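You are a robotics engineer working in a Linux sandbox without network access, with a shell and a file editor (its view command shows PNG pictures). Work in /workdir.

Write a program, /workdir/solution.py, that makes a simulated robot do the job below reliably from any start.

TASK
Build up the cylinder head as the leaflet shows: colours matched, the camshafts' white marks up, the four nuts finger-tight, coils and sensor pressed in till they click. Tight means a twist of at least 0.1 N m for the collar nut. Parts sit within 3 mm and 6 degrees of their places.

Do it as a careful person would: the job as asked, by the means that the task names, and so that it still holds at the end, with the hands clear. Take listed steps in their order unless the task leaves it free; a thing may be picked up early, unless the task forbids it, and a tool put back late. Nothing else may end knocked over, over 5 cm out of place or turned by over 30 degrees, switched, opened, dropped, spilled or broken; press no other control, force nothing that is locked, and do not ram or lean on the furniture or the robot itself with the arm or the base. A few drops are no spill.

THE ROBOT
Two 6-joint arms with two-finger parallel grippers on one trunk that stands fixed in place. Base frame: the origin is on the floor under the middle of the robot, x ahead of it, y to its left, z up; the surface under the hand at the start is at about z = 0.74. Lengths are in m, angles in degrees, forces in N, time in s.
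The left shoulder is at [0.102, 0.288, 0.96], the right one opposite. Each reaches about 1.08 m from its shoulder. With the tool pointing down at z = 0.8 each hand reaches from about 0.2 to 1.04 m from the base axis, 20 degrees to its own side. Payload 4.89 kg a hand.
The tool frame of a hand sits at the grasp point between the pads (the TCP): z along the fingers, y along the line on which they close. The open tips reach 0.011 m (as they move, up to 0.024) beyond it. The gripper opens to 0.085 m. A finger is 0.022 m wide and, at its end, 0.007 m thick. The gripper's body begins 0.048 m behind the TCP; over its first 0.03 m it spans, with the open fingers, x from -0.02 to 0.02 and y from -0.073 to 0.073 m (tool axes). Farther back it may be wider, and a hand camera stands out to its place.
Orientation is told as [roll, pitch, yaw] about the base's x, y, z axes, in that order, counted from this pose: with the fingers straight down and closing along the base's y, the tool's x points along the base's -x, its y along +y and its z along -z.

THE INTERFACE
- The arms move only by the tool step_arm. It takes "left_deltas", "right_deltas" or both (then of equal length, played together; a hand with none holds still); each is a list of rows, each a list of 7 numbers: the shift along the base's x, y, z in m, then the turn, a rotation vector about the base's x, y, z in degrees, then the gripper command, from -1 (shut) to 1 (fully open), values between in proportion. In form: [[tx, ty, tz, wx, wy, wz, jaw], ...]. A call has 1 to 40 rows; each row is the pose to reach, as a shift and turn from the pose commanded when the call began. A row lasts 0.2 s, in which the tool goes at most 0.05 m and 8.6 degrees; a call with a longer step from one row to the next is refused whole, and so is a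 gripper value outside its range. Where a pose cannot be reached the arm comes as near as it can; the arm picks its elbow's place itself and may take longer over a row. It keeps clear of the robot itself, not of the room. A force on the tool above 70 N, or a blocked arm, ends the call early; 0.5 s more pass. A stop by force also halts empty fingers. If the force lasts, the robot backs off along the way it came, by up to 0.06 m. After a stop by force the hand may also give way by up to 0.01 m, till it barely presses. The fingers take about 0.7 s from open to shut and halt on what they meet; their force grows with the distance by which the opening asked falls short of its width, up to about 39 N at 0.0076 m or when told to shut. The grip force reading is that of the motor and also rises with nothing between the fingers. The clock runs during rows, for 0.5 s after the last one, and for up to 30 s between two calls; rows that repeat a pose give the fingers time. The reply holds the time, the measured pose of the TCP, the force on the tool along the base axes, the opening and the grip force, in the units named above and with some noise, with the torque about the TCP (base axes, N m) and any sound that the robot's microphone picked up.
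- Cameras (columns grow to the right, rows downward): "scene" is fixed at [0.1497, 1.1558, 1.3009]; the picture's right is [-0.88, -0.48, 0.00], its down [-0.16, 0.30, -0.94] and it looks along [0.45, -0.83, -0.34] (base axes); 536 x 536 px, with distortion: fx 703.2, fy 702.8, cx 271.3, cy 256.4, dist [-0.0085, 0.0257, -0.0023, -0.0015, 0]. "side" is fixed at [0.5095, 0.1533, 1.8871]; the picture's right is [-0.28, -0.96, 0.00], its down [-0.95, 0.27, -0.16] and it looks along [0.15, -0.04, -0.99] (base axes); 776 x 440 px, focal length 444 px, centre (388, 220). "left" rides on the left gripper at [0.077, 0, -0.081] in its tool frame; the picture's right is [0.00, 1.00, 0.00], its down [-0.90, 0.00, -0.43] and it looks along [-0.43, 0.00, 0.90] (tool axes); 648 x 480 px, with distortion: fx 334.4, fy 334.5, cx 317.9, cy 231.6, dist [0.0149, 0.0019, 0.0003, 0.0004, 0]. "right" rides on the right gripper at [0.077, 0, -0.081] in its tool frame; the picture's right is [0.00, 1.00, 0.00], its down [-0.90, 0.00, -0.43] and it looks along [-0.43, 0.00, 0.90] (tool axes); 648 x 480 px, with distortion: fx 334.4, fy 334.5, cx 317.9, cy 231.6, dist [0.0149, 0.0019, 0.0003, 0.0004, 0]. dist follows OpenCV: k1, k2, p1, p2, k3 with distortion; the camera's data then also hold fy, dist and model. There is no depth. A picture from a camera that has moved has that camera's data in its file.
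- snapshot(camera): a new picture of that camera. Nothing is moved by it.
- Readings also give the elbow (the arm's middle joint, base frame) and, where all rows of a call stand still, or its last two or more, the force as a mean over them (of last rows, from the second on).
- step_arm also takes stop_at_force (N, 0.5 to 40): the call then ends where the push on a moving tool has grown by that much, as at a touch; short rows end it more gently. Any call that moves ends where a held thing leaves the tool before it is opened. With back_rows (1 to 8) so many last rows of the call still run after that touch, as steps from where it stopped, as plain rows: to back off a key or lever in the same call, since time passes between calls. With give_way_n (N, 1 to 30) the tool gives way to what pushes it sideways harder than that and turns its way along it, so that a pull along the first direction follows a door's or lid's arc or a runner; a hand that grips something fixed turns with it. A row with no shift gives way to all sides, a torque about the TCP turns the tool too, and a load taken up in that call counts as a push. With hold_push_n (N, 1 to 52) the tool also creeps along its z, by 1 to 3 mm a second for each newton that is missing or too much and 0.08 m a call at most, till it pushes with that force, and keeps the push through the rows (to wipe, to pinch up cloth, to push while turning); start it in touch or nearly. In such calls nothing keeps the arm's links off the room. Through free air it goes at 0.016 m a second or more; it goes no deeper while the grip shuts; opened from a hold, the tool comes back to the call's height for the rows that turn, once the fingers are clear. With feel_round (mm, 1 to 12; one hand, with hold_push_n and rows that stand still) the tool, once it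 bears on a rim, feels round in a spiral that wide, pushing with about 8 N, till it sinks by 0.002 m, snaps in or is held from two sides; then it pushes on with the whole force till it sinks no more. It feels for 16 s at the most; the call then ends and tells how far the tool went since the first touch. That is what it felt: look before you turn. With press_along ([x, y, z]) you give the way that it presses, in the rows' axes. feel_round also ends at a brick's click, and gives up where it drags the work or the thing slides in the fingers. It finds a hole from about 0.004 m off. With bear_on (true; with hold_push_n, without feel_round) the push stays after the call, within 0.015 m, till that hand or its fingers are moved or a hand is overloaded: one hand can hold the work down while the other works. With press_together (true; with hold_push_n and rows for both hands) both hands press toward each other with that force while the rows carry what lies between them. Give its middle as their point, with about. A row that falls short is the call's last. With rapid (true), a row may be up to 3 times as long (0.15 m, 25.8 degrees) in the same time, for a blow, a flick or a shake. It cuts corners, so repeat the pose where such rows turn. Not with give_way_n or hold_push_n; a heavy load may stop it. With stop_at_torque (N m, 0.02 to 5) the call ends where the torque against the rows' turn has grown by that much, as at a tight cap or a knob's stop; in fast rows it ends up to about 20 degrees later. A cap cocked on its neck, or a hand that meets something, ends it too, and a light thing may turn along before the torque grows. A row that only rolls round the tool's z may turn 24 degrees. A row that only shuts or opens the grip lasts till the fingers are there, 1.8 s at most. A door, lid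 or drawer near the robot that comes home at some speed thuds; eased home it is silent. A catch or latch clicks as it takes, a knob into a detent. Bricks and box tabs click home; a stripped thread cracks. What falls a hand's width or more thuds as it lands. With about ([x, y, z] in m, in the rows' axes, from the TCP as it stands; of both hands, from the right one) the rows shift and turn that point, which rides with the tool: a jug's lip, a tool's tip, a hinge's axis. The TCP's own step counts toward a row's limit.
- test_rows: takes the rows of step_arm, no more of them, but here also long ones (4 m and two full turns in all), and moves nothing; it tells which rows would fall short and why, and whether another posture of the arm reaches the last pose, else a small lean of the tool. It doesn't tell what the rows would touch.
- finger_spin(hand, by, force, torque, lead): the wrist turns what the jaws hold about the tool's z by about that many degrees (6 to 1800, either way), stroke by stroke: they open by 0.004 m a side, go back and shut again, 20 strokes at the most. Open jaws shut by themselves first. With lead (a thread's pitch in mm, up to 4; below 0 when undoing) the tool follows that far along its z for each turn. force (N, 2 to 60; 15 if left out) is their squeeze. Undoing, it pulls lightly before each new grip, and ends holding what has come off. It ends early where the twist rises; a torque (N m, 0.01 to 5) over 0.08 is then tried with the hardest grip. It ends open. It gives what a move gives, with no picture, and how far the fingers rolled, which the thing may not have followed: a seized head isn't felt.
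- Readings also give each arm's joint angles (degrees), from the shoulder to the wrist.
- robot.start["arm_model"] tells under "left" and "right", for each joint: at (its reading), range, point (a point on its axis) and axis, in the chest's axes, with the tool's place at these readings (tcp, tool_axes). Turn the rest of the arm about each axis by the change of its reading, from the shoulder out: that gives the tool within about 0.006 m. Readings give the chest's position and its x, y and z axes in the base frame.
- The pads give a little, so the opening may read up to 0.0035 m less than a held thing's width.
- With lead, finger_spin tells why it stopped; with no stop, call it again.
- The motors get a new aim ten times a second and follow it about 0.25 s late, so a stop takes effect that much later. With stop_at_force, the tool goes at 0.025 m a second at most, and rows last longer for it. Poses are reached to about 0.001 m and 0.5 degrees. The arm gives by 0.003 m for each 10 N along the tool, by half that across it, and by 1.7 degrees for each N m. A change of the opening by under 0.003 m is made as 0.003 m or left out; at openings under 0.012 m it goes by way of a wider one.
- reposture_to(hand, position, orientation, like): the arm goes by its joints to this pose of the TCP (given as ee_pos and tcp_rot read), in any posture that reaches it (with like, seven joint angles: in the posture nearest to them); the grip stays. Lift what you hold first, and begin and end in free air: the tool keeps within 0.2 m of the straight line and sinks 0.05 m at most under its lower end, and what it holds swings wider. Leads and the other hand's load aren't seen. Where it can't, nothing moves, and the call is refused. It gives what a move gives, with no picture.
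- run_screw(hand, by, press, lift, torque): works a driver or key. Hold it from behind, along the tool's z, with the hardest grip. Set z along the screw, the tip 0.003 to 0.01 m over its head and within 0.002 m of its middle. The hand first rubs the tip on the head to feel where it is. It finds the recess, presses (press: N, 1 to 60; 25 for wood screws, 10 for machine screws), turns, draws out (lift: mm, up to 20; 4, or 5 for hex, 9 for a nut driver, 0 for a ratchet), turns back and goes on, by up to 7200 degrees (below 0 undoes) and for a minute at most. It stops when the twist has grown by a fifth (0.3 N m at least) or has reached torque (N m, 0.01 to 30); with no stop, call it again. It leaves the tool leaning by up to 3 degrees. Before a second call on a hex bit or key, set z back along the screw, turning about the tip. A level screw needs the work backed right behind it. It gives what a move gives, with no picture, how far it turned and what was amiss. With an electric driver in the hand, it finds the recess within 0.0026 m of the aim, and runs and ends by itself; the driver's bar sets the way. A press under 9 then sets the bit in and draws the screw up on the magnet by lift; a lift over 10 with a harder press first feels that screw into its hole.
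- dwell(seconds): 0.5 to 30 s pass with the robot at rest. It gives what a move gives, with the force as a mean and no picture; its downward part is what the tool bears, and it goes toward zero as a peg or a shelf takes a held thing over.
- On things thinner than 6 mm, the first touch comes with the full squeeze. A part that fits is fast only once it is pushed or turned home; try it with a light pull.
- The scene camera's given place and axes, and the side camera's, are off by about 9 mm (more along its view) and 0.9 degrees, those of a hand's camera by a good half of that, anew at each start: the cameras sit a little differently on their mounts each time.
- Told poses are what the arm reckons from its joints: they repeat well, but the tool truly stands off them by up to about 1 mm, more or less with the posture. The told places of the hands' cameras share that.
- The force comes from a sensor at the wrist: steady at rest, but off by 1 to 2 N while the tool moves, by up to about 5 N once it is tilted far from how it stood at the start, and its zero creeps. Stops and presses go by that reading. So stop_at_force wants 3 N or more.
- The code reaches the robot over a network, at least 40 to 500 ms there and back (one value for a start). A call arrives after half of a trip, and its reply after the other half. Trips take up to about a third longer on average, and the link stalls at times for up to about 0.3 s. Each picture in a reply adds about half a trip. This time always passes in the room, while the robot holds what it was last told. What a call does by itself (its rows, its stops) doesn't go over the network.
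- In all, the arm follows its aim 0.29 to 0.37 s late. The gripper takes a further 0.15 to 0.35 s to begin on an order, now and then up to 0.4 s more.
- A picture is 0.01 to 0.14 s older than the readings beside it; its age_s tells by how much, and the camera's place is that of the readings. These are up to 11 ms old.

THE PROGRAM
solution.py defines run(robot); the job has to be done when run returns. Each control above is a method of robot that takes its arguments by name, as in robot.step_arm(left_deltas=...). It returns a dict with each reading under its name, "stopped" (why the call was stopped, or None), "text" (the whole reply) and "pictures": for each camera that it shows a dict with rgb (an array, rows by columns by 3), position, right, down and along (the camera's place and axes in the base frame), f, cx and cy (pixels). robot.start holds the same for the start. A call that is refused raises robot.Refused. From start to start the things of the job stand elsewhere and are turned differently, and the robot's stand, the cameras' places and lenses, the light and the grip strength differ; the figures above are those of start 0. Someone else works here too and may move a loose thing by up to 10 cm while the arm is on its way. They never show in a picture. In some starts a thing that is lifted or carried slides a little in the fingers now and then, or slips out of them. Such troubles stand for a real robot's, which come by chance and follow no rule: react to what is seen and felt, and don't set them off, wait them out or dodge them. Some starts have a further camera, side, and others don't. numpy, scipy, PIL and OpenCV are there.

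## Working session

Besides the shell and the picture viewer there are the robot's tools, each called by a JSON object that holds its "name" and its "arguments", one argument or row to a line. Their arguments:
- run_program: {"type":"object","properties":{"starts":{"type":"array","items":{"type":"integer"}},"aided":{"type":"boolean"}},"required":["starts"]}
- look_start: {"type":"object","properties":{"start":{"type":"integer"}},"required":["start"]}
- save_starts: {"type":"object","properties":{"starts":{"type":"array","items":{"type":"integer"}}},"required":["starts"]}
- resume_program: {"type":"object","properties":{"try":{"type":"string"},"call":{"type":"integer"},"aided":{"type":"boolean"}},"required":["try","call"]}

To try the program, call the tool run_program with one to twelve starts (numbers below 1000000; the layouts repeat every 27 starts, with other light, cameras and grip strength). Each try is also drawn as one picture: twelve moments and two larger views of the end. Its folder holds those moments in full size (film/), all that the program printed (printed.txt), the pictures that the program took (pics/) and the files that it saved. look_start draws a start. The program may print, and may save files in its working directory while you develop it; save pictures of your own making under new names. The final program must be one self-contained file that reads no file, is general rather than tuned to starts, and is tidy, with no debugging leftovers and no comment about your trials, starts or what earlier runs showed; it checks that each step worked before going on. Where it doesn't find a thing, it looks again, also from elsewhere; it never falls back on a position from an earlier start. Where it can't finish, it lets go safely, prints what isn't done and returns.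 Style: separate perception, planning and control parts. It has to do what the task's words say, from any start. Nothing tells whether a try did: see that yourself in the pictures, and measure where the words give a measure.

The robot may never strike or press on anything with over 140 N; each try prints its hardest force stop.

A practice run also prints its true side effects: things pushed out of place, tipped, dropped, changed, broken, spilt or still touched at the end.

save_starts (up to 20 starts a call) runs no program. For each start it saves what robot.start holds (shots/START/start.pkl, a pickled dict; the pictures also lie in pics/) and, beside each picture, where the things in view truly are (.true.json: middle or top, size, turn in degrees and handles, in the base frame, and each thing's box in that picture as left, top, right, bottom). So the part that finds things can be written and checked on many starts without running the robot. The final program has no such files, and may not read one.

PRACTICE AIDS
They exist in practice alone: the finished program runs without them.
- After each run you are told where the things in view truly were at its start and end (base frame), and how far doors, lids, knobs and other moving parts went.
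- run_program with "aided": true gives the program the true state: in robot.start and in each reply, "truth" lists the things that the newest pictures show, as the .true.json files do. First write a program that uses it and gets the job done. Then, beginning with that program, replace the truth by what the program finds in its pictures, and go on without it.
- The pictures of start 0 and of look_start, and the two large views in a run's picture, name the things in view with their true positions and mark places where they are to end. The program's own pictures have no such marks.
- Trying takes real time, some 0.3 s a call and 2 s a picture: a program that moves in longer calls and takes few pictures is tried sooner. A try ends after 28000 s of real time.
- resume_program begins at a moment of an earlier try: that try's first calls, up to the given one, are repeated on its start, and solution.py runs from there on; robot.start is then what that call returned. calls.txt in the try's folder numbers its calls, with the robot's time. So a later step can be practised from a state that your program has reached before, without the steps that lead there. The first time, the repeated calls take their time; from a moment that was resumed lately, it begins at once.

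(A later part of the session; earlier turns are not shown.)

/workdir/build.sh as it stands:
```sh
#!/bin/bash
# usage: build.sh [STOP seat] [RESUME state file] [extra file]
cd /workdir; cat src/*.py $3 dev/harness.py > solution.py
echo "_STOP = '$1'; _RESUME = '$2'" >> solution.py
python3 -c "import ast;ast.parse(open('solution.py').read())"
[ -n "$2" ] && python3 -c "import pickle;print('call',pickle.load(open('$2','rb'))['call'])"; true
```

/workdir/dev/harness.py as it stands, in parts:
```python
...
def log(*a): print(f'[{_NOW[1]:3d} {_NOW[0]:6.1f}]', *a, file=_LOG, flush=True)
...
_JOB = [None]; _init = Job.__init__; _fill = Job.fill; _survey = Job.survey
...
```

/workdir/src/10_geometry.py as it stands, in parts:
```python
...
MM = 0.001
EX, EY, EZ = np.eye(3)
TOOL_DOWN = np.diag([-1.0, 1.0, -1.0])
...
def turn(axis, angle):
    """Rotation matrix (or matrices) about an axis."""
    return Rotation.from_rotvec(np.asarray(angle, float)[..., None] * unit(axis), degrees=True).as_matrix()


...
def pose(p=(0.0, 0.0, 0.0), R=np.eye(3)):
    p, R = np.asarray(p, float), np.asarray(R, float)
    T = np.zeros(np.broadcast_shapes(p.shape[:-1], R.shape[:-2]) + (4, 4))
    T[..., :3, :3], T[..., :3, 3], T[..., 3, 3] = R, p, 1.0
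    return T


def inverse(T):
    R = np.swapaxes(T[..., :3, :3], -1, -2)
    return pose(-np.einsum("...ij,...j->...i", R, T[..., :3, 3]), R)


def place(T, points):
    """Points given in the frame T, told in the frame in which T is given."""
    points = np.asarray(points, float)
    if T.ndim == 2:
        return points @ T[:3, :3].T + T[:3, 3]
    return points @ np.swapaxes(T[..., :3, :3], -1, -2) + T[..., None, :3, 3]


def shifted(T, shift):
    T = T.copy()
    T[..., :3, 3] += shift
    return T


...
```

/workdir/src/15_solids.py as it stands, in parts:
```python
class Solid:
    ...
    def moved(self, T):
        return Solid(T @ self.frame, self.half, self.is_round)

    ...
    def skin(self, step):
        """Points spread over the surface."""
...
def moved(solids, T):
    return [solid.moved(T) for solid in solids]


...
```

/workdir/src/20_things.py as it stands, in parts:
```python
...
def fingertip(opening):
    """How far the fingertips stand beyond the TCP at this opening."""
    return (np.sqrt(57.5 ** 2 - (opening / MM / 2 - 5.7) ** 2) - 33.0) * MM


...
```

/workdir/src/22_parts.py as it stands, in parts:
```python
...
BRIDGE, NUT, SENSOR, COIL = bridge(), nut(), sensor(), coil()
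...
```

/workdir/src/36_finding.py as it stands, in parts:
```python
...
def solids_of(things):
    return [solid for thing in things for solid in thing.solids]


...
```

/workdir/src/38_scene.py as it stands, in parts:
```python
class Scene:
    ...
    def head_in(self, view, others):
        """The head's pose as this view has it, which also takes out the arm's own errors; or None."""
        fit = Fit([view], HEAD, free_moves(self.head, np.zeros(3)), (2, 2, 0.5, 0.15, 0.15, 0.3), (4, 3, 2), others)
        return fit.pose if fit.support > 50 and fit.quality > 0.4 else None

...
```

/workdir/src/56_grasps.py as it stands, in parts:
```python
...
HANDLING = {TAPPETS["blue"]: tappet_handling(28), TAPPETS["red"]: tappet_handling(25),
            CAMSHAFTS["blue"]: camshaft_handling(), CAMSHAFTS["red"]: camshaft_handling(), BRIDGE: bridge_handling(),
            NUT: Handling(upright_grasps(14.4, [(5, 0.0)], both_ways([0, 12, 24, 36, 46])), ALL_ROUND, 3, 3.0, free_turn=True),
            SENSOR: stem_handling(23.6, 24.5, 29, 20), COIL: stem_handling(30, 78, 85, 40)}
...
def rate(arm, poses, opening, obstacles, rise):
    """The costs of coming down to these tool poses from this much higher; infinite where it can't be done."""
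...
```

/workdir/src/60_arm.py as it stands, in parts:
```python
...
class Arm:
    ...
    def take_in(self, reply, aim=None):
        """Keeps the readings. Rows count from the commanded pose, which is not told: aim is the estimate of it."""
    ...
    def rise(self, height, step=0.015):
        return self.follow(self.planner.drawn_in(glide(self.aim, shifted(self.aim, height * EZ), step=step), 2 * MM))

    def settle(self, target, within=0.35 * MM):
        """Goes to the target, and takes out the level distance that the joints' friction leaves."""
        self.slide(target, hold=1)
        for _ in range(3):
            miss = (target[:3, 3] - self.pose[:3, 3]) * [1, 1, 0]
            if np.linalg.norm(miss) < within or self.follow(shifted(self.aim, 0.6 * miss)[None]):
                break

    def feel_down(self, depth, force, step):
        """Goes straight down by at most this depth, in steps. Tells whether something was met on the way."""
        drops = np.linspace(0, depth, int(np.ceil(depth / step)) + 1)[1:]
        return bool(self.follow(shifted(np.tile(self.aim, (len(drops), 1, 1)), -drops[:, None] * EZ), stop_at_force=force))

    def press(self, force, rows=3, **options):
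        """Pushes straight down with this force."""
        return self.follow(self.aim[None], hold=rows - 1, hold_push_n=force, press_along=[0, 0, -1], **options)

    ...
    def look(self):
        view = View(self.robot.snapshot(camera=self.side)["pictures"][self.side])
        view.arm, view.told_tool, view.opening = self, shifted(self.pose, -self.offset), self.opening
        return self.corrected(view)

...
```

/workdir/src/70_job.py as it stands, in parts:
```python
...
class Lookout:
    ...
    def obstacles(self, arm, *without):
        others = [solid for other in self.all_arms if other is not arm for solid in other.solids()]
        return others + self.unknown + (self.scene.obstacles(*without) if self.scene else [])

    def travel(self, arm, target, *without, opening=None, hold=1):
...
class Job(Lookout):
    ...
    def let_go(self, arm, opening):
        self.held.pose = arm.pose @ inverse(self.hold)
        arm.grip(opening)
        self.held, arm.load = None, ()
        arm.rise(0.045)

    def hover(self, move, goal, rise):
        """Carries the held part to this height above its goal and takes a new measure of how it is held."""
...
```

View /workdir/runs/009_start0/film.png

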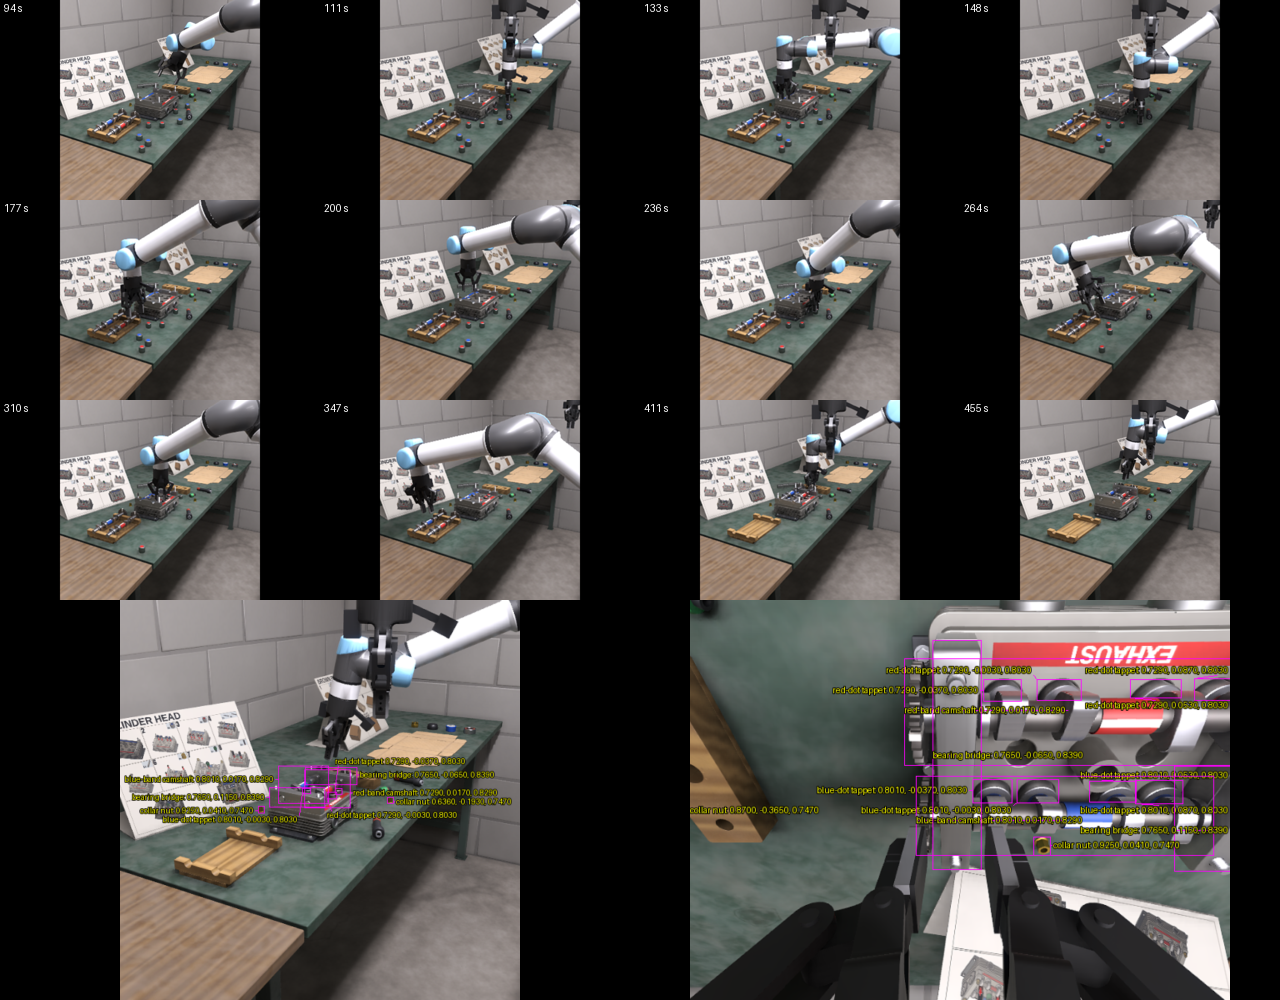

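```bash
cd /workdir && sed -n '/#### STATE before blue camshaft/,/#### STATE before red camshaft/p' runs/009_start0/log.txt | cut -c1-330 | tail -16
sed -i 's/ALL_ROUND, 3, 3.0, free_turn=True/ALL_ROUND, 9.5, 3.0, free_turn=True/' src/56_grasps.py
cat > dev/x2.py <<'E'
def _insert(self, move, seat):
    arm, thing, handling = move.arm, self.held, HANDLING[seat.kind]
    view = self.hover(move, move.goal, handling.entry + 0.008)
    head = self.scene.head_in(view, moved(thing.kind.solids, arm.pose @ inverse(self.hold)) + solids_of(t for t in self.scene.things if t is not thing)) 
    log('head seen', head is not None)
    if head is None: head = self.scene.head
    log('head seen off by', (head[:3, 3] - self.scene.head[:3, 3]) * 1000)
    spot = shifted(move.goal, place(head, seat.pose[:3, 3]) - move.goal[:3, 3])
    target = spot @ self.hold
    arm.settle(shifted(target, (handling.entry + 0.003) * EZ))
    met = arm.feel_down(handling.entry + 0.007, 4, 1 * MM)
    log('lowered', met, (arm.pose[:3, 3] - target[:3, 3]) * 1000, arm.force)
    arm.look()
    for by in (180, 360, 1800, 1800):
        r = self.robot.finger_spin(hand=arm.side, by=by, torque=0.25, lead=1.25)
        arm.take_in(r); log({k: v for k, v in r.items() if not k.startswith(('left', 'right', 'chest', 'text', 'pict'))}, r[arm.side + '_joint angles'])
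        log('spun', (arm.pose[:3, 3] - target[:3, 3]) * 1000)
        arm.asked = arm.opening
        arm.look()
    self.let_go(arm, move.width + 0.008); arm.look()
    thing.pose, thing.seat = self.scene.head @ inverse(head) @ spot, seat
Job.insert = _insert
E
./build.sh "nut 2" /workdir/runs/009_start0/state_nut1.pkl dev/x2.py
```

```text
[190  351.4]     .  l 1  [858.6 314.5 792.6] [ -8.9   0.6 -89.2] F [ 0.3 -0.1  0.6] T [ 0.19  0.02 -0.04] w 18.7 39.3 
[191  352.9]     .  l 4  [859.1 314.6 826.9] [ -9.3   0.6 -89.2] F [ 0.1 -0.3 -4.9] T [ 0.12  0.03 -0.03] w 18.7 39.0 
[192  357.2]     .  l 17  [805.5  25.4 866.9] [ -9.9  -0.2 -89.6] F [ 0.5 -0.5 -4.9] T [ 0.13  0.06 -0.02] w 18.7 38.7 
[193  357.2]     . look left 30
[193  357.2] in hand [-0.21  0.13  0.73 -0.01 -0.84  0.1 ] q 0.49 98 doubt [0.07 0.08 0.14 0.4  0.17 0.08]
[193  357.2] head seen off by [0.38 0.03 0.14] [-0.04 -0.28  0.08]
[194  358.5]     .  l 2  [805.   25.7 863.3] [ -9.8   0.7 -89.8] F [ 0.  -0.3 -4.5] T [ 0.12  0.01 -0.04] w 18.7 38.8 
[195  359.4]     .  l 1  [806.2  26.4 862.5] [ -9.9   0.7 -89.8] F [ 0.1 -0.5 -4.6] T [ 0.16  0.   -0.03] w 18.7 38.6 
[196  360.3]     .  l 1  [805.2  25.7 863.3] [ -9.9   0.7 -89.8] F [ 0.2 -0.5 -5.1] T [ 0.17  0.03 -0.03] w 18.7 38.9 
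[197  363.1]     .  l 9 {'stop_at_force': 9} [805.   25.6 850. ] [ -9.9   0.6 -89.9] F [ 0.3 -0.2 -2.1] T [ 0.21  0.02 -0.13] w 18.7 38.6 stopped in row 9 (left hand): the force on the tool changed by as much as was asked; the commanded pose now lies on the row's line, as far along as the tool got
[197  363.1] lowered True [-0.44 -0.23 -0.02] [ 0.3 -0.2 -2.1]
[198  364.6]     .  l 1  [805.   25.7 850. ] [ -9.9   0.6 -89.9] F [ 0.2 -0.4 -0.3] T [ 0.07  0.03 -0.02] w 22.3 0.0 
[199  366.4]     .  l 5  [805.3  25.6 894.9] [ -9.9   0.6 -89.9] F [ 0.3 -0.4 -0.5] T [ 0.08  0.07 -0.04] w 22.3 0.1 
[200  366.4]     . look left 31
[200  366.4] seated [0.36 0.33 1.04] 0.56 128
[200  366.4] #### STATE before red camshaft call 200 real 222
call 248
```

{"name": "resume_program", "arguments": {
  "try": "009_start0",
  "call": 248
}}

```text
start 0: the program ran to its end; ended at 710 s after 55 calls; force stops 0; side effects: none; picture: runs/010_start0/film.png
truly, at the start (base frame, m): red-dot tappet middle [0.651, 0.185, 0.752], turned 75.0 degrees; red-dot tappet middle [0.661, 0.016, 0.752], turned 11.0 degrees; red-dot tappet middle [0.622, 0.405, 0.752], turned 56.0 degrees; red-dot tappet middle [0.704, 0.218, 0.752], turned -57.0 degrees; red-band camshaft middle [0.783, 0.305, 0.771], turned -89.0 degrees; blue-dot tappet middle [0.682, 0.331, 0.752], turned 171.0 degrees; blue-dot tappet middle [0.593, 0.116, 0.752], turned -51.0 degrees; blue-dot tappet middle [0.635, -0.077, 0.752], turned -2.0 degrees; blue-dot tappet middle [0.626, 0.353, 0.752], turned -116.0 degrees; blue-band camshaft middle [0.855, 0.306, 0.771], turned -89.0 degrees; bearing bridge middle [0.79, -0.2, 0.75], turned -98.0 degrees; bearing bridge middle [1.009, -0.29, 0.75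], turned 139.0 degrees; collar nut middle [0.636, -0.193, 0.747], turned -139.0 degrees; collar nut middle [0.925, 0.041, 0.747], turned -25.0 degrees; collar nut middle [0.932, -0.07, 0.747], turned -103.0 degrees; collar nut middle [0.87, -0.365, 0.747], turned -38.0 degrees
truly, at the end (base frame, m): red-dot tappet middle [0.729, 0.053, 0.803], turned 24.0 degrees; red-dot tappet middle [0.729, 0.087, 0.803], turned -82.0 degrees; red-dot tappet middle [0.729, -0.003, 0.803], turned -11.0 degrees; red-dot tappet middle [0.729, -0.037, 0.803], turned -161.0 degrees; red-band camshaft middle [0.729, 0.017, 0.829], turned -90.0 degrees; blue-dot tappet middle [0.801, 0.053, 0.803], turned 111.0 degrees; blue-dot tappet middle [0.801, -0.037, 0.803], turned 11.0 degrees; blue-dot tappet middle [0.801, 0.087, 0.803], turned 68.0 degrees; blue-dot tappet middle [0.801, -0.003, 0.803], turned 158.0 degrees; blue-band camshaft middle [0.801, 0.017, 0.829], turned -90.0 degrees; bearing bridge middle [0.766, 0.115, 0.839], turned -90.0 degrees; bearing bridge middle [0.765, -0.065, 0.839], turned 90.0 degrees; collar nut middle [0.636, -0.193, 0.747], turned -139.0 degrees; collar nut middle [0.594, 0.155, 0.747], turned 15.0 degrees; collar nut middle [0.825, 0.115, 0.856], turned -114.0 degrees; collar nut middle [0.87, -0.365, 0.747], turned -38.0 degrees
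run(r)
         ~~~~^^^
  File "solution.py", line 1880, in run
    job.fill(seat)
    ~~~~~~~~^^^^^^
  File "solution.py", line 1944, in _fill2
    if seat.name == globals().get('_STOP'): raise SystemExit('stop')
                                            ^^^^^^^^^^^^^^^^^^^^^^^^
SystemExit: stop
```

```bash
cd /workdir && cut -c1-520 runs/010_start0/log.txt | head -90
```

```text
[248    0.0] #### STATE before nut 1 call 248 real 220
[249  459.3]     .  r 16  [ 419.  -449.7 1159. ] [ -0.1   0.  -20. ] F [-0.2  1.5  0.6] T [-0.19 -0.03 -0.01] w 26.3 0.1 
[250  464.0]     .  l 20  [904.   29.5 849. ] [ 12.1  -6.6 -60.6] F [-0.3  0.8  0.5] T [-0.1   0.01 -0.02] w 85.3 0.1 
[251  464.0]     . look left 0
[251  464.0] inspected nut [925.21  41.31 740.18] moved [ 0.54  0.43 -0.12] [0. 0. 1.]
[251  464.0] == nut 1 left cost 1.3 final False lean 12
[252  466.0]     .  l 4  [922.2  47.6 800.9] [  0.  -11.8 -55.1] F [-0.1  0.5 -0.3] T [-0.11  0.02 -0.01] w 29.9 0.1 
[253  466.0]     . look left 1
[253  466.0] last look [ 0.02 -0.24 -0.58]
[254  468.4]     .  l 6 {'stop_at_force': 5} [922.5  47.3 771. ] [  0.  -12.3 -54.7] F [-0.5  0.8 -0.2] T [-0.12 -0.04 -0.02] w 29.9 0.1 
[255  469.8]     .  l 1  [922.5  47.3 771. ] [  0.  -12.3 -54.7] F [-0.3  0.7 -0.1] T [-0.12 -0.03 -0.02] w 13.0 38.8 
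[256  471.3]     .  l 4  [922.4  47.2 805.4] [  0.  -12.3 -54.7] F [-0.5  0.8 -0.7] T [-0.12 -0.05 -0.04] w 13.0 39.2 
[257  476.0]     .  l 19  [588.7 156.9 791.4] [  0.  -11.7 -15.2] F [-0.4  0.7  0. ] T [-0.08 -0.03 -0.02] w 13.0 38.8 
[258  476.0]     . look left 2
[258  476.0] in hand [-0.11  0.11  0.22  0.01 -0.12 -0.01] q 0.97 33 doubt [0.45 0.12 0.58 0.39 0.91 0.4 ]
[259  477.2]     .  l 2  [588.7 157.  777.3] [  0.  -11.7 -15.2] F [-0.4  0.9  0.1] T [-0.12 -0.02 -0.01] w 13.0 38.9 
[260  479.7]     .  l 11 {'stop_at_force': 3.5} [588.9 156.8 770.4] [  0.  -11.7 -15.2] F [-0.1  0.8  0.4] T [-0.12  0.   -0.04] w 13.0 39.0 stopped in row 9 (left hand): the force on the tool changed by as much as was asked; the commanded pose now lies on the row's line, as far along as the tool got
[261  481.4]     .  l 1  [588.9 156.8 770.4] [  0.  -11.7 -15.2] F [-0.4  1.   0.1] T [-0.15 -0.01 -0.06] w 20.2 0.1 
[262  483.1]     .  l 5  [588.6 156.9 816. ] [  0.  -11.7 -15.2] F [-0.2  0.6 -0.4] T [-0.09 -0.01 -0.04] w 20.2 0.1 
[263  487.0]     .  l 14  [ 420.4  449.7 1160.3] [ 0.2  0.  20.2] F [ 0.2  0.1 -0.2] T [ 0.    0.02 -0.02] w 20.2 0.1 
[264  492.9]     .  r 26  [916.4 -60.7 846.7] [ -9.4 -10.6  40.9] F [-0.9  0.8  1.1] T [-0.1  -0.07  0.  ] w 85.3 0.1 
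[265  492.9]     . look right 3
[265  492.9] inspected nut [931.79 -69.19 740.7 ] moved [ 0.07  0.32 -0.15] [-0. -0.  1.]
[265  492.9] == nut 1 right cost 0.9 final False lean 12
[266  495.5]     .  r 4  [925.  -72.5 800. ] [ -0.2 -11.7  31.2] F [-0.9  1.6  0.5] T [-0.21 -0.09 -0.03] w 29.9 0.1 
[267  495.5]     . look right 4
[267  495.5] last look [ 0.3   0.24 -0.39]
[268  497.9]     .  r 6 {'stop_at_force': 5} [924.8 -72.4 770.1] [ -0.2 -12.2  31.2] F [-0.8  1.2  0.8] T [-0.16 -0.09 -0.02] w 29.9 0.0 
[269  499.2]     .  r 1  [924.8 -72.3 770.2] [ -0.2 -12.2  31.2] F [-1.2  1.5  1.2] T [-0.19 -0.13 -0.03] w 14.4 39.1 
[270  500.8]     .  r 4  [924.9 -72.3 805. ] [ -0.3 -12.2  31.2] F [-0.9  1.   0.5] T [-0.13 -0.11 -0.03] w 14.4 39.0 
[271  505.6]     .  r 20  [ 587.8 -106.7  789.3] [ -0.2 -12.   15.4] F [-0.7  1.2  0.5] T [-0.15 -0.08 -0.02] w 14.4 38.4 
[272  505.6]     . look right 5
[272  505.6] in hand [-0.08  0.1   0.01  0.04 -0.18 -0.03] q 0.67 39 doubt [0.49 0.12 0.62 0.39 1.1  0.4 ]
[273  506.8]     .  r 2  [ 587.8 -106.6  775.8] [ -0.2 -11.9  14.9] F [-0.6  1.4  0.8] T [-0.2  -0.05 -0.04] w 14.4 39.0 
[274  509.1]     .  r 11 {'stop_at_force': 3.5} [ 587.7 -106.4  770.1] [ -0.2 -11.9  14.9] F [-0.8  1.   1. ] T [-0.12 -0.11 -0.02] w 14.4 38.7 stopped in row 8 (right hand): the force on the tool changed by as much as was asked; the commanded pose now lies on the row's line, as far along as the tool got
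[275  510.8]     .  r 1  [ 587.7 -106.4  770.1] [ -0.2 -11.9  14.9] F [-1.   1.3  1.2] T [-0.16 -0.1  -0.02] w 20.5 0.1 
[276  512.5]     .  r 5  [ 588.  -106.4  815.6] [ -0.2 -11.9  14.9] F [-0.5  0.8 -0.1] T [-0.09 -0.07 -0.03] w 20.5 0.0 
[277  516.1]     .  r 14  [ 419.2 -450.2 1159.8] [  0.2  -0.1 -19.9] F [-0.9  1.1  0.5] T [-0.16 -0.12  0.  ] w 20.5 0.1 
[278  520.8]     .  l 20  [ 602.8 -138.9  846.9] [ 11.2   9.  -38.9] F [-0.3 -0.5  0.8] T [ 0.05 -0.01 -0.07] w 85.0 0.1 
[279  520.8]     . look left 6
[279  520.8] inspected nut [ 595.47 -104.96  740.38] moved [ 0.18 -0.45 -0.06] [ 0. -0.  1.]
[279  520.8] == nut 1 left cost 0.0 final True lean 0
[280  522.7]     .  l 5  [ 596.6 -105.   801.6] [  0.3  -0.3 -31.5] F [0.3 0.1 0. ] T [-0.02  0.05  0.  ] w 31.0 0.1 
[281  522.7]     . look left 7
[281  522.7] last look [ 0.25  0.07 -0.31]
[282  525.1]     .  l 6 {'stop_at_force': 5} [ 596.5 -104.8  770.2] [  0.1  -0.6 -30.5] F [0.3 0.2 0.2] T [-0.04  0.07  0.01] w 31.0 0.1 
[283  526.7]     .  l 1  [ 596.5 -104.8  770.2] [  0.1  -0.6 -30.5] F [0.  0.2 0.1] T [-0.05  0.03  0.01] w 13.0 39.2 
[284  528.2]     .  l 4  [ 595.9 -104.6  805. ] [  0.1  -0.6 -30.5] F [ 0.2  0.1 -0.5] T [-0.03  0.05 -0.04] w 13.0 38.5 
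[285  531.8]     .  l 14  [825.7 116.1 896.4] [  0.2   0.  -14.9] F [ 0.  -0.2  0. ] T [ 0.02  0.02 -0.05] w 13.0 39.3 
[286  531.8]     . look left 8
[286  531.8] in hand [ 0.28 -0.09  0.35 -0.04 -0.76 -0.01] q 0.62 33 doubt [0.42 0.13 0.58 0.39 1.01 0.4 ]
[286  531.8] head seen True
[286  531.8] head seen off by [ 0.35 -0.32 -0.2 ]
[287  533.0]     .  l 2  [826.2 115.  891.2] [  0.2   0.7 -15. ] F [ 0.2 -0.1  0.1] T [ 0.    0.05 -0.02] w 13.0 39.0 
[288  534.0]     .  l 1  [825.7 115.8 891.3] [  0.2   0.7 -14.9] F [ 0.1 -0.1 -0.1] T [ 0.03  0.02 -0.02] w 13.0 38.3 
[289  534.9]     .  l 1  [825.6 115.7 891.2] [  0.2   0.7 -14.9] F [ 0.2 -0.1  0. ] T [ 0.03  0.04 -0.02] w 13.0 38.9 
[290  535.8]     .  l 1  [826.9 115.5 891.2] [  0.2   0.7 -14.9] F [ 0.   0.  -0.2] T [-0.01  0.01 -0.01] w 13.0 39.0 
[291  537.6]     .  l 17 {'stop_at_force': 4} [826.  115.1 886.9] [  0.2   0.7 -14.9] F [ 0.4 -0.3  0.5] T [-0.01  0.1   0.  ] w 13.0 39.0 stopped in row 6 (left hand): the force on the tool changed by as much as was asked; the commanded pose now lies on the row's line, as far along as the tool got
[291  537.6] lowered True [-0.15 -0.49  7.72] [ 0.4 -0.3  0.5]
[292  537.6]     . look left 9
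[293  556.3]     . finger_spin l  {'by': 180, 'torque': 0.25, 'lead': 1.25} [825.5 115.4 885.8] [  0.    0.8 -14.8] F [0.2 0.2 0.2] T [ 0.    0.04 -0.02] w 20.2 0.1 fingers rolled: 180.0 | strokes: 3
[293  556.3] {'stopped': None, 'time_s': 556.3, 'fingers rolled': 180.0, 'strokes': 3} [12.3, 52.0, 0.0, 51.5, 102.8, 90.0, -2.5]
[293  556.3] spun [-0.65 -0.19  6.62]
[294  556.3]     . look left 10
[295  586.0]     . finger_spin l  {'by': 360, 'torque': 0.25, 'lead': 1.25} [825.7 115.5 884.2] [  0.    0.9 -15. ] F [0.1 0.2 0. ] T [ 0.    0.03 -0.02] w 20.2 0.0 fingers rolled: 360.0 | strokes: 4
[295  586.0] {'stopped': None, 'time_s': 586.0, 'fingers rolled': 360.0, 'strokes': 4} [12.3, 52.2, 0.0, 51.4, 102.7, 90.1, -2.7]
[295  586.0] spun [-0.45 -0.09  5.02]
[296  586.0]     . look left 11
[297  650.6]     . finger_spin l  {'by': 1800, 'torque': 0.25, 'lead': 1.25} [825.7 115.6 880.1] [  -0.4   -0.4 -165. ] F [ 0.3  0.2 -0.2] T [-0.03  0.06 -0.06] w 20.2 0.0 fingers rolled: 1050.0 | strokes: 7
[297  650.6] {'stopped': None, 'time_s': 650.6, 'fingers rolled': 1050.0, 'strokes': 7} [12.4, 52.2, 0.0, 52.1, 103.8, 90.2, -152.6]
[297  650.6] spun [-0.45  0.01  0.92]
[298  650.6]     . look left 12
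[299  706.2]     . finger_spin l  {'by': 1800, 'torque': 0.25, 'lead': 1.25} [826.1 115.4 878.5] [ -0.3   0.9 -25.7] F [-0.1  0.1 -0.7] T [ 0.01  0.   -0.02] w 20.2 0.0 fingers rolled: 562.0 | strokes: 6 | stopped: the twist at the wrist rose to the torque asked for
[299  706.2] {'stopped': 'the twist at the wrist rose to the torque asked for', 'time_s': 706.2, 'fingers rolled': 562.0, 'strokes': 6} [12.3, 52.5, 0.0, 51.7, 103.3, 90.0, -13.3]
[299  706.2] spun [-0.05 -0.19 -0.68]
[300  706.2]     . look left 13
[301  707.9]     .  l 1  [826.1 115.4 878.5] [ -0.3   0.9 -25.7] F [ 0.   0.  -0.7] T [ 0.02  0.02 -0.03] w 23.0 0.0 
[302  709.6]     .  l 5  [826.1 115.5 923.4] [ -0.3   0.9 -25.7] F [ 0.1  0.2 -0.7] T [-0.01  0.02 -0.05] w 23.0 0.2 
[303  709.6]     . look left 14
[303  709.6] #### STATE before nut 2 call 303 real 472
[303  709.6] Traceback (most recent call last):
  File "solution.py", line 1963, in run
    try: _run(r)
         ~~~~^^^
  File "solution.py", line 1880, in run
    job.fill(seat)
    ~~~~~~~~^^^^^^
  File "solution.py", line 1944, in _fill2
    if seat.name == globals().get('_STOP'): raise SystemExit('stop')
                                            ^^^^^^^^^^^^^^^^^^^^^^^^
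```

```bash
cd /workdir && cat > dev/x2.py <<'E'
def _insert(self, move, seat):
    arm, thing, handling = move.arm, self.held, HANDLING[seat.kind]
    view = self.hover(move, move.goal, handling.entry + 0.008)
    head = self.scene.head_in(view, moved(thing.kind.solids, arm.pose @ inverse(self.hold)) + solids_of(t for t in self.scene.things if t is not thing)) 
    log('head seen', head is not None)
    if head is None: head = self.scene.head
    log('head seen off by', (head[:3, 3] - self.scene.head[:3, 3]) * 1000)
    spot = shifted(move.goal, place(head, seat.pose[:3, 3]) - move.goal[:3, 3])
    target = spot @ self.hold
    arm.settle(shifted(target, (handling.entry + 0.003) * EZ))
    met = arm.feel_down(handling.entry + 0.03, 6, 2 * MM)
    log('lowered', met, (arm.pose[:3, 3] - target[:3, 3]) * 1000, arm.force)
    arm.look()
    arm.press(10, feel_round=3)
    log('felt', (arm.pose[:3, 3] - target[:3, 3]) * 1000, arm.force)
    arm.look()
    T = arm.pose @ inverse(self.hold)
    self.let_go(arm, move.width + 0.008); arm.look()
    thing.pose, thing.seat = T, seat
    height = thing.kind.skin[:, 2].max()
    poses = shifted(self.scene.head @ seat.pose, (height + fingertip(0)) * EZ) @ pose(R=turn(EZ, np.arange(0, 360, 15.)) @ TOOL_DOWN)
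    costs = rate(arm, poses, 0.0, self.scene.obstacles(thing), 0.02)
    P = poses[np.argmin(costs)]; up = T[2, 3] - spot[2, 3]
    self.travel(arm, shifted(P, (up + 0.012) * EZ), opening=0.0)
    arm.look()
    arm.feel_down(0.04, 4, 2 * MM); log('touched', (arm.pose[:3, 3] - P[:3, 3]) * 1000)
    for f in (15, 25, 35, 45):
        arm.press(f); log('pressed', f, (arm.pose[:3, 3] - P[:3, 3]) * 1000, {k: v for k, v in arm.reply.items() if not k.startswith(('left', 'right', 'chest', 'text', 'pict'))})
    arm.rise(0.01); arm.feel_down(0.04, 4, 2 * MM); log('touched', (arm.pose[:3, 3] - P[:3, 3]) * 1000)
    arm.rise(0.04); arm.look()
    thing.pose = spot
Job.insert = _insert
_steps = assembly_steps
def assembly_steps(): return _steps() if _JOB[0].scene is None else [s for s in _steps() if s.kind is not NUT]
E
./build.sh "" /workdir/runs/009_start0/state_nut1.pkl dev/x2.py
```

```text
call 248
```

{"name": "resume_program", "arguments": {
  "try": "009_start0",
  "call": 248
}}

```text
start 0: the program ran to its end; ended at 603 s after 75 calls; force stops 0; side effects: none; picture: runs/011_start0/film.png
truly, at the start (base frame, m): red-dot tappet middle [0.651, 0.185, 0.752], turned 75.0 degrees; red-dot tappet middle [0.661, 0.016, 0.752], turned 11.0 degrees; red-dot tappet middle [0.622, 0.405, 0.752], turned 56.0 degrees; red-dot tappet middle [0.704, 0.218, 0.752], turned -57.0 degrees; red-band camshaft middle [0.783, 0.305, 0.771], turned -89.0 degrees; blue-dot tappet middle [0.682, 0.331, 0.752], turned 171.0 degrees; blue-dot tappet middle [0.593, 0.116, 0.752], turned -51.0 degrees; blue-dot tappet middle [0.635, -0.077, 0.752], turned -2.0 degrees; blue-dot tappet middle [0.626, 0.353, 0.752], turned -116.0 degrees; blue-band camshaft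 middle [0.855, 0.306, 0.771], turned -89.0 degrees; bearing bridge middle [0.79, -0.2, 0.75], turned -98.0 degrees; bearing bridge middle [1.009, -0.29, 0.75], turned 139.0 degrees; collar nut middle [0.636, -0.193, 0.747], turned -139.0 degrees; collar nut middle [0.925, 0.041, 0.747], turned -25.0 degrees; collar nut middle [0.932, -0.07, 0.747], turned -103.0 degrees; collar nut middle [0.87, -0.365, 0.747], turned -38.0 degrees
truly, at the end (base frame, m): red-dot tappet middle [0.729, -0.003, 0.803], turned -11.0 degrees; red-dot tappet middle [0.729, -0.037, 0.803], turned -161.0 degrees; red-band camshaft middle [0.729, 0.017, 0.829], turned -90.0 degrees; blue-band camshaft middle [0.801, 0.017, 0.829], turned -90.0 degrees; bearing bridge middle [0.765, 0.115, 0.839], turned -90.0 degrees; bearing bridge middle [0.765, -0.065, 0.839], turned 90.0 degrees; collar nut middle [0.636, -0.193, 0.747], turned -139.0 degrees; collar nut middle [0.925, 0.041, 0.747], turned -25.0 degrees; collar nut middle [0.932, -0.07, 0.747], turned -103.0 degrees; collar nut middle [0.87, -0.365, 0.747], turned -38.0 degrees; ignition coil middle [0.765, 0.07, 0.827], turned 98.0 degrees; ignition coil middle [0.643, -0.37, 0.753], turned -82.0 degrees; green cam sensor middle [0.765, 0.025, 0.836], turned 164.0 degrees; wooden coil holder middle [0.805, -0.295, 0.756], turned -90.0 degrees; brown box lid flap middle [0.75, -0.55, 0.741], turned to 0.0 degrees (shut 90.0, open 0.0); brown box left lid wing middle [0.638, -0.644, 0.741], turned to 0.0 degrees (shut 90.0, open 0.0)
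truly, parts that move: brown box lid flap turns from 90 (shut) to 0 (open) degrees: 0 at the start, 0 to 0 on the way, 0 at the end; brown box left lid wing turns from 90 (shut) to 0 (open) degrees: 0 at the start, 0 to 0 on the way, 0 at the end
  File "solution.py", line 1880, in run
    job.fill(seat)
    ~~~~~~~~^^^^^^
  File "solution.py", line 1957, in _fill2
    return _fill(self, seat)
  File "solution.py", line 1873, in fill
    raise Trouble(f"the {seat.name} could not be fitted")
<run_path>.Trouble: the coil 2 could not be fitted
```

```bash
cd /workdir && cut -c1-420 runs/011_start0/log.txt | grep -v 'look \(left\|right\)' | head -90
```

```text
[248    0.0] #### STATE before sensor call 248 real 2
[249  459.5]     .  r 16  [ 419.  -449.8 1159.3] [ -0.1   0.  -20. ] F [-0.3  0.7  0.8] T [-0.08 -0.03 -0.01] w 26.3 0.1 
[250  464.8]     .  l 22  [ 682.8 -212.8  852.8] [-7.1 12.1 59.3] F [-0.2  0.8 -0.7] T [-0.16 -0.02  0.  ] w 85.3 0.2 
[251  464.8] inspected sensor [ 664.95 -267.04  752.57] moved [-0.26  0.42 -0.18] [ 1.   -0.   -0.01]
[251  464.8] == sensor left cost 4.4 final True lean 46
[252  467.6]     .  l 7  [ 683.8 -229.2  804.1] [ 0.1 45.7 65.7] F [-1.   0.1 -1.7] T [-0.21 -0.02  0.12] w 40.0 0.0 
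[253  467.6] last look [-0.   -0.13  0.28]
[254  470.2]     .  l 7 {'stop_at_force': 5} [ 683.  -229.8  770. ] [ 0.3 45.2 65.7] F [-1.1  0.1 -1.5] T [-0.19 -0.03  0.14] w 40.0 0.1 
[255  471.5]     .  l 1  [ 683.1 -229.7  770.1] [ 0.3 45.2 65.7] F [-0.8  0.  -1.1] T [-0.18 -0.02  0.1 ] w 24.1 38.8 
[256  473.0]     .  l 4  [ 683.  -229.8  805.7] [ 0.3 45.2 65.7] F [-0.9  0.2 -2.4] T [-0.23  0.    0.09] w 24.1 39.2 
[257  478.8]     .  l 25  [749.6  30.6 884.8] [  0.  -45.1 -14.8] F [-2.4  1.3 -0.3] T [-0.18 -0.16 -0.06] w 24.1 38.8 
[258  478.8] in hand [-0.41  0.09  0.34 -0.05 -0.65  0.04] q 0.7 71 doubt [0.22 0.15 0.29 0.35 0.49 0.36]
[258  478.8] head seen True
[258  478.8] head seen off by [-0.31  0.12  0.34]
[259  480.1]     .  l 2  [748.6  30.1 879.9] [  0.  -44.3 -14.8] F [-1.7  1.4 -0.4] T [-0.19 -0.11 -0.08] w 24.1 38.6 
[260  483.6]     .  l 25 {'stop_at_force': 6} [748.9  29.9 858. ] [ -0.1 -44.7 -14.8] F [-2.1  1.4  0.5] T [-0.18 -0.14 -0.05] w 24.1 39.0 stopped in row 15 (left hand): the force on the tool changed by as much as was asked; the commanded pose now lies on the row's line, as far along as the tool got
[260  483.6] lowered True [ 0.41 -0.38  1.09] [-2.1  1.4  0.5]
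[262  491.6]     .  l 3 {'hold_push_n': 10, 'press_along': [0, 0, -1], 'feel_round': 3} [748.9  29.7 857.5] [  0.3 -46.2 -16. ] F [-2.8  2.   0.8] T [-0.2  -0.19 -0.04] w 24.1 39.1 the left tool went since the first touch: [-0.0003, 0.0, -0.0004] | stopped in row 3 (left hand): it sank and bears again, or is held from two sides; the commanded pose is now the measured one
[262  491.6] felt [ 0.41 -0.58  0.59] [-2.8  2.   0.8]
[264  493.1]     .  l 1  [748.8  29.9 856.8] [  0.3 -46.2 -16. ] F [-2.3  1.6 -0.4] T [-0.23 -0.22 -0.08] w 31.7 0.0 
[265  494.8]     .  l 5  [749.   29.6 901.9] [  0.3 -46.2 -15.9] F [-2.2  1.4 -0.7] T [-0.2  -0.2  -0.07] w 31.7 0.0 
[267  497.4]     .  l 9  [765.6  25.4 895.7] [  0.1  -0.1 -15. ] F [0.1 0.2 0.1] T [-0.02  0.04 -0.04] w 0.0 27.5 
[269  499.7]     .  l 20 {'stop_at_force': 4} [766.1  26.3 884.5] [  0.1  -0.1 -15. ] F [0.  0.5 0.9] T [-0.04  0.01 -0.01] w 0.0 29.4 stopped in row 8 (left hand): the force on the tool changed by as much as was asked; the commanded pose now lies on the row's line, as far along as the tool got
[269  499.7] touched [0.38 0.57 1.42]
[270  501.1]     .  l 3 {'hold_push_n': 15, 'press_along': [0, 0, -1]} [766.4  26.2 884.2] [  0.1  -0.2 -15. ] F [-2.8  2.1 14.8] T [ 0.    0.15 -0.01] w 0.0 29.1 
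[270  501.1] pressed 15 [0.68 0.47 1.12] {'stopped': None, 'time_s': 501.1}
[271  502.4]     .  l 3 {'hold_push_n': 25, 'press_along': [0, 0, -1]} [766.   26.4 883.1] [  0.1  -0.3 -15. ] F [-6.2  3.8 22.6] T [ 0.08  0.23 -0.01] w 0.0 28.5 heard: snap
[271  502.4] pressed 25 [0.28 0.67 0.02] {'stopped': None, 'time_s': 502.4, 'heard': 'snap'}
[272  503.7]     .  l 3 {'hold_push_n': 35, 'press_along': [0, 0, -1]} [766.   26.3 883.1] [  0.2  -0.4 -15. ] F [-9.7  6.7 35. ] T [ 0.15  0.33 -0.02] w 0.0 29.0 
[272  503.7] pressed 35 [0.28 0.57 0.02] {'stopped': None, 'time_s': 503.7}
[273  505.0]     .  l 3 {'hold_push_n': 45, 'press_along': [0, 0, -1]} [765.9  26.3 883. ] [  0.2  -0.5 -15.1] F [-12.    7.8  44.2] T [ 0.16  0.37 -0.04] w 0.0 28.8 
[273  505.0] pressed 45 [ 0.18  0.57 -0.08] {'stopped': None, 'time_s': 505.0}
[274  506.1]     .  l 2  [766.   26.3 883.1] [  0.2  -0.3 -15.1] F [-7.6  5.9 28. ] T [ 0.1   0.29 -0.04] w 0.0 29.4 
[275  507.4]     .  l 20 {'stop_at_force': 4} [766.8  25.9 883.5] [  0.1  -0.1 -15. ] F [-1.2  2.2  3.7] T [ 0.04  0.05 -0.02] w 0.0 29.6 stopped in row 3 (left hand): the force on the tool changed by as much as was asked; the commanded pose now lies on the row's line, as far along as the tool got
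[275  507.4] touched [1.08 0.17 0.42]
[276  508.9]     .  l 4  [765.9  25.7 922.4] [  0.1  -0.2 -15. ] F [ 0.3  0.4 -0.2] T [-0.03  0.07 -0.03] w 0.0 27.2 
[277  508.9] #### STATE before coil 1 call 277 real 55
[278  515.2]     .  l 25  [585.9  49.8 852.6] [  7.   12.3 121.1] F [ 0.2  0.3 -0.7] T [-0.07  0.05 -0.02] w 85.3 0.1 
[279  515.2] inspected coil [611.57 -31.49 751.09] moved [-0.03  0.35 -0.36] [ 1.   -0.    0.05]
[279  515.2] == coil 1 left cost 3.2 final True lean 57
[280  518.3]     .  l 9  [569.5  56.  805.7] [  0.5  57.2 116.1] F [-2.3  1.5 -1.8] T [-0.36 -0.21  0.22] w 46.4 0.0 
[281  518.3] last look [-0.17 -0.03 -0.93]
[282  520.9]     .  l 7 {'stop_at_force': 5} [569.6  57.  768.1] [  0.6  56.7 116.1] F [-2.3  1.4 -1.7] T [-0.36 -0.23  0.19] w 46.4 0.0 
[283  523.2]     .  l 1  [569.6  57.  768.1] [  0.2  56.7 115.9] F [-2.7  1.6 -1.6] T [-0.36 -0.22  0.21] w 29.5 39.0 
[284  524.7]     .  l 4  [569.2  56.7 802.7] [  0.2  56.5 115.9] F [-2.4  1.3 -3.2] T [-0.33 -0.22  0.21] w 29.5 39.1 
[285  532.6]     .  l 35  [741.4  79.5 988.4] [-11.8 -30.7 -50.9] F [-0.9  1.2 -2.3] T [-0.24 -0.1   0.04] w 29.5 38.5 
[286  534.9]     .  l 8  [762.7  81.9 918.1] [  0.  -29.8 -74.6] F [-0.5  0.7 -1.8] T [-0.14 -0.07  0.04] w 29.5 38.8 
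[287  534.9] in hand [ 0.82  0.06  0.43  0.29 -0.66 -0.17] q 0.68 108 doubt [0.32 0.1  0.33 0.22 0.28 0.35]
[287  534.9] head seen True
[287  534.9] head seen off by [ 0.09 -0.1  -0.04]
[288  536.2]     .  l 2  [762.7  81.7 913.8] [  0.4 -29.2 -75.3] F [-0.6  0.7 -1.8] T [-0.14 -0.05  0.02] w 29.5 38.8 
[289  541.0]     .  l 35 {'stop_at_force': 6} [762.4  81.2 878.5] [  0.6 -29.5 -75.4] F [-0.7  1.2 -0.4] T [-0.21 -0.11  0.04] w 29.5 38.7 stopped in row 21 (left hand): the force on the tool changed by as much as was asked; the commanded pose now lies on the row's line, as far along as the tool got
[289  541.0] lowered True [-0.26 -0.23  7.19] [-0.7  1.2 -0.4]
[291  558.5]     .  l 3 {'hold_push_n': 10, 'press_along': [0, 0, -1], 'feel_round': 3} [762.1  81.3 878. ] [  0.2 -31.1 -72.3] F [-2.   1.1  5.2] T [-0.3   0.01 -0.01] w 29.5 38.5 the left tool went since the first touch: [-0.0003, 0.0, -0.0005]
[291  558.5] felt [-0.56 -0.13  6.69] [-2.   1.1  5.2]
[293  560.3]     .  l 1  [762.1  81.3 878. ] [  0.2 -31.  -72.3] F [-0.5  0.8 -1.1] T [-0.21 -0.06  0.01] w 38.2 0.1 
[294  562.0]     .  l 5  [762.4  80.4 919.4] [  0.2 -31.  -72.3] F [-0.4  1.  -1.2] T [-0.22 -0.05 -0.01] w 38.2 0.1 
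[296  565.5]     .  l 13  [765.7  70.4 916.1] [  0.1   0.2 -15. ] F [ 0.1  0.1 -0.1] T [-0.02  0.06 -0.03] w 0.0 31.4 
[298  567.9]     .  l 20 {'stop_at_force': 4} [766.   70.4 904.5] [  0.    0.1 -15. ] F [0.  0.1 0.8] T [-0.02  0.04 -0.02] w 0.0 28.7 stopped in row 8 (left hand): the force on the tool changed by as much as was asked; the commanded pose now lies on the row's line, as far along as the tool got
[298  567.9] touched [ 0.36 -0.33  7.42]
[299  569.2]     .  l 3 {'hold_push_n': 15, 'press_along': [0, 0, -1]} [766.4  70.7 904.3] [  0.   -0.1 -15.1] F [-1.6  0.  14.8] T [-0.02  0.13 -0.02] w 0.0 29.0 
[299  569.2] pressed 15 [ 0.76 -0.03  7.22] {'stopped': None, 'time_s': 569.2}
[300  570.5]     .  l 3 {'hold_push_n': 25, 'press_along': [0, 0, -1]} [766.5  71.  904.2] [  0.   -0.1 -15. ] F [-2.8  0.5 23.5] T [ 0.04  0.21 -0.02] w 0.0 28.9 
[300  570.5] pressed 25 [0.86 0.27 7.12] {'stopped': None, 'time_s': 570.5}
[301  571.8]     .  l 3 {'hold_push_n': 35, 'press_along': [0, 0, -1]} [766.4  70.8 903.2] [  0.   -0.2 -15.1] F [-3.4  1.4 33.7] T [ 0.1   0.32 -0.05] w 0.0 29.1 heard: snap
[301  571.8] pressed 35 [0.76 0.07 6.12] {'stopped': None, 'time_s': 571.8, 'heard': 'snap'}
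[302  573.1]     .  l 3 {'hold_push_n': 45, 'press_along': [0, 0, -1]} [766.4  70.8 903.2] [  0.1  -0.3 -15.1] F [-4.8  2.4 43.9] T [ 0.14  0.41 -0.04] w 0.0 28.9 
[302  573.1] pressed 45 [0.76 0.07 6.12] {'stopped': None, 'time_s': 573.1}
[303  574.2]     .  l 2  [766.1  70.7 903.2] [  0.1  -0.2 -15.1] F [-2.6  1.  27.5] T [ 0.13  0.26 -0.04] w 0.0 28.2 
[304  575.4]     .  l 20 {'stop_at_force': 4} [766.2  70.7 903.3] [  0.1   0.1 -15. ] F [-0.9  0.1  3.1] T [-0.01  0.12 -0.04] w 0.0 28.7 stopped in row 3 (left hand): the force on the tool changed by as much as was asked; the commanded pose now lies on the row's line, as far along as the tool got
[304  575.4] touched [ 0.56 -0.03  6.22]
[305  576.9]     .  l 4  [765.9  71.2 942.3] [  0.    0.1 -15. ] F [ 0.1 -0.1 -0.4] T [ 0.01  0.04 -0.05] w 0.0 31.6 
[306  576.9] #### STATE before coil 2 call 306 real 131
[307  581.0]     .  l 14  [ 617.3 -345.8  892.2] [ -6.1 -12.7 -19.5] F [-0.2  1.2 -0.5] T [-0.17  0.01 -0.03] w 85.3 0.0 
[308  581.0] inspected coil [ 692.48 -381.51  749.5 ] moved [ 0.24 -0.05 -3.57] [1.   0.   0.05]
[308  581.0] == coil 2 left cost 3.2 final True lean 57
[308  581.0] TROUBLE no free way
[309  588.5]     .  l 29  [ 616.5 -345.6  852.8] [  7.9  11.6 169.8] F [ 0.   0.7 -0.2] T [-0.13  0.03 -0.03] w 85.3 0.0 
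[310  589.9]     .  l 3  [ 616.5 -345.3  851.4] [  6.2  12.8 160.7] F [-0.1  0.9 -0.2] T [-0.13  0.01 -0.03] w 85.3 0.1 
[311  589.9] inspected coil [ 691.75 -381.32  750.77] moved [-0.72  0.18  1.27] [1.   0.   0.06]
[311  589.9] == coil 2 left cost 3.2 final True lean 57
[311  589.9] TROUBLE no free way
[312  592.0]     .  l 2  [ 615.  -345.   853.3] [  6.2  12.8 160.7] F [ 0.   1.2 -0.5] T [-0.17  0.   -0.05] w 85.3 0.1 
[313  592.0] inspected coil [ 691.63 -381.48  750.91] moved [-0.12 -0.16  0.14] [1.   0.   0.06]
[313  592.0] == coil 2 left cost 3.2 final True lean 57
[313  592.0] TROUBLE no free way
[314  594.2]     .  l 2  [ 615.  -345.   853.3] [  6.2  12.8 160.7] F [ 0.   1.  -0.6] T [-0.14  0.01 -0.05] w 85.3 0.1 
[315  594.2] inspected coil [ 691.65 -381.5   750.98] moved [ 0.02 -0.02  0.07] [1.   0.   0.06]
[315  594.2] == coil 2 left cost 3.2 final True lean 57
[315  594.2] TROUBLE no free way
```

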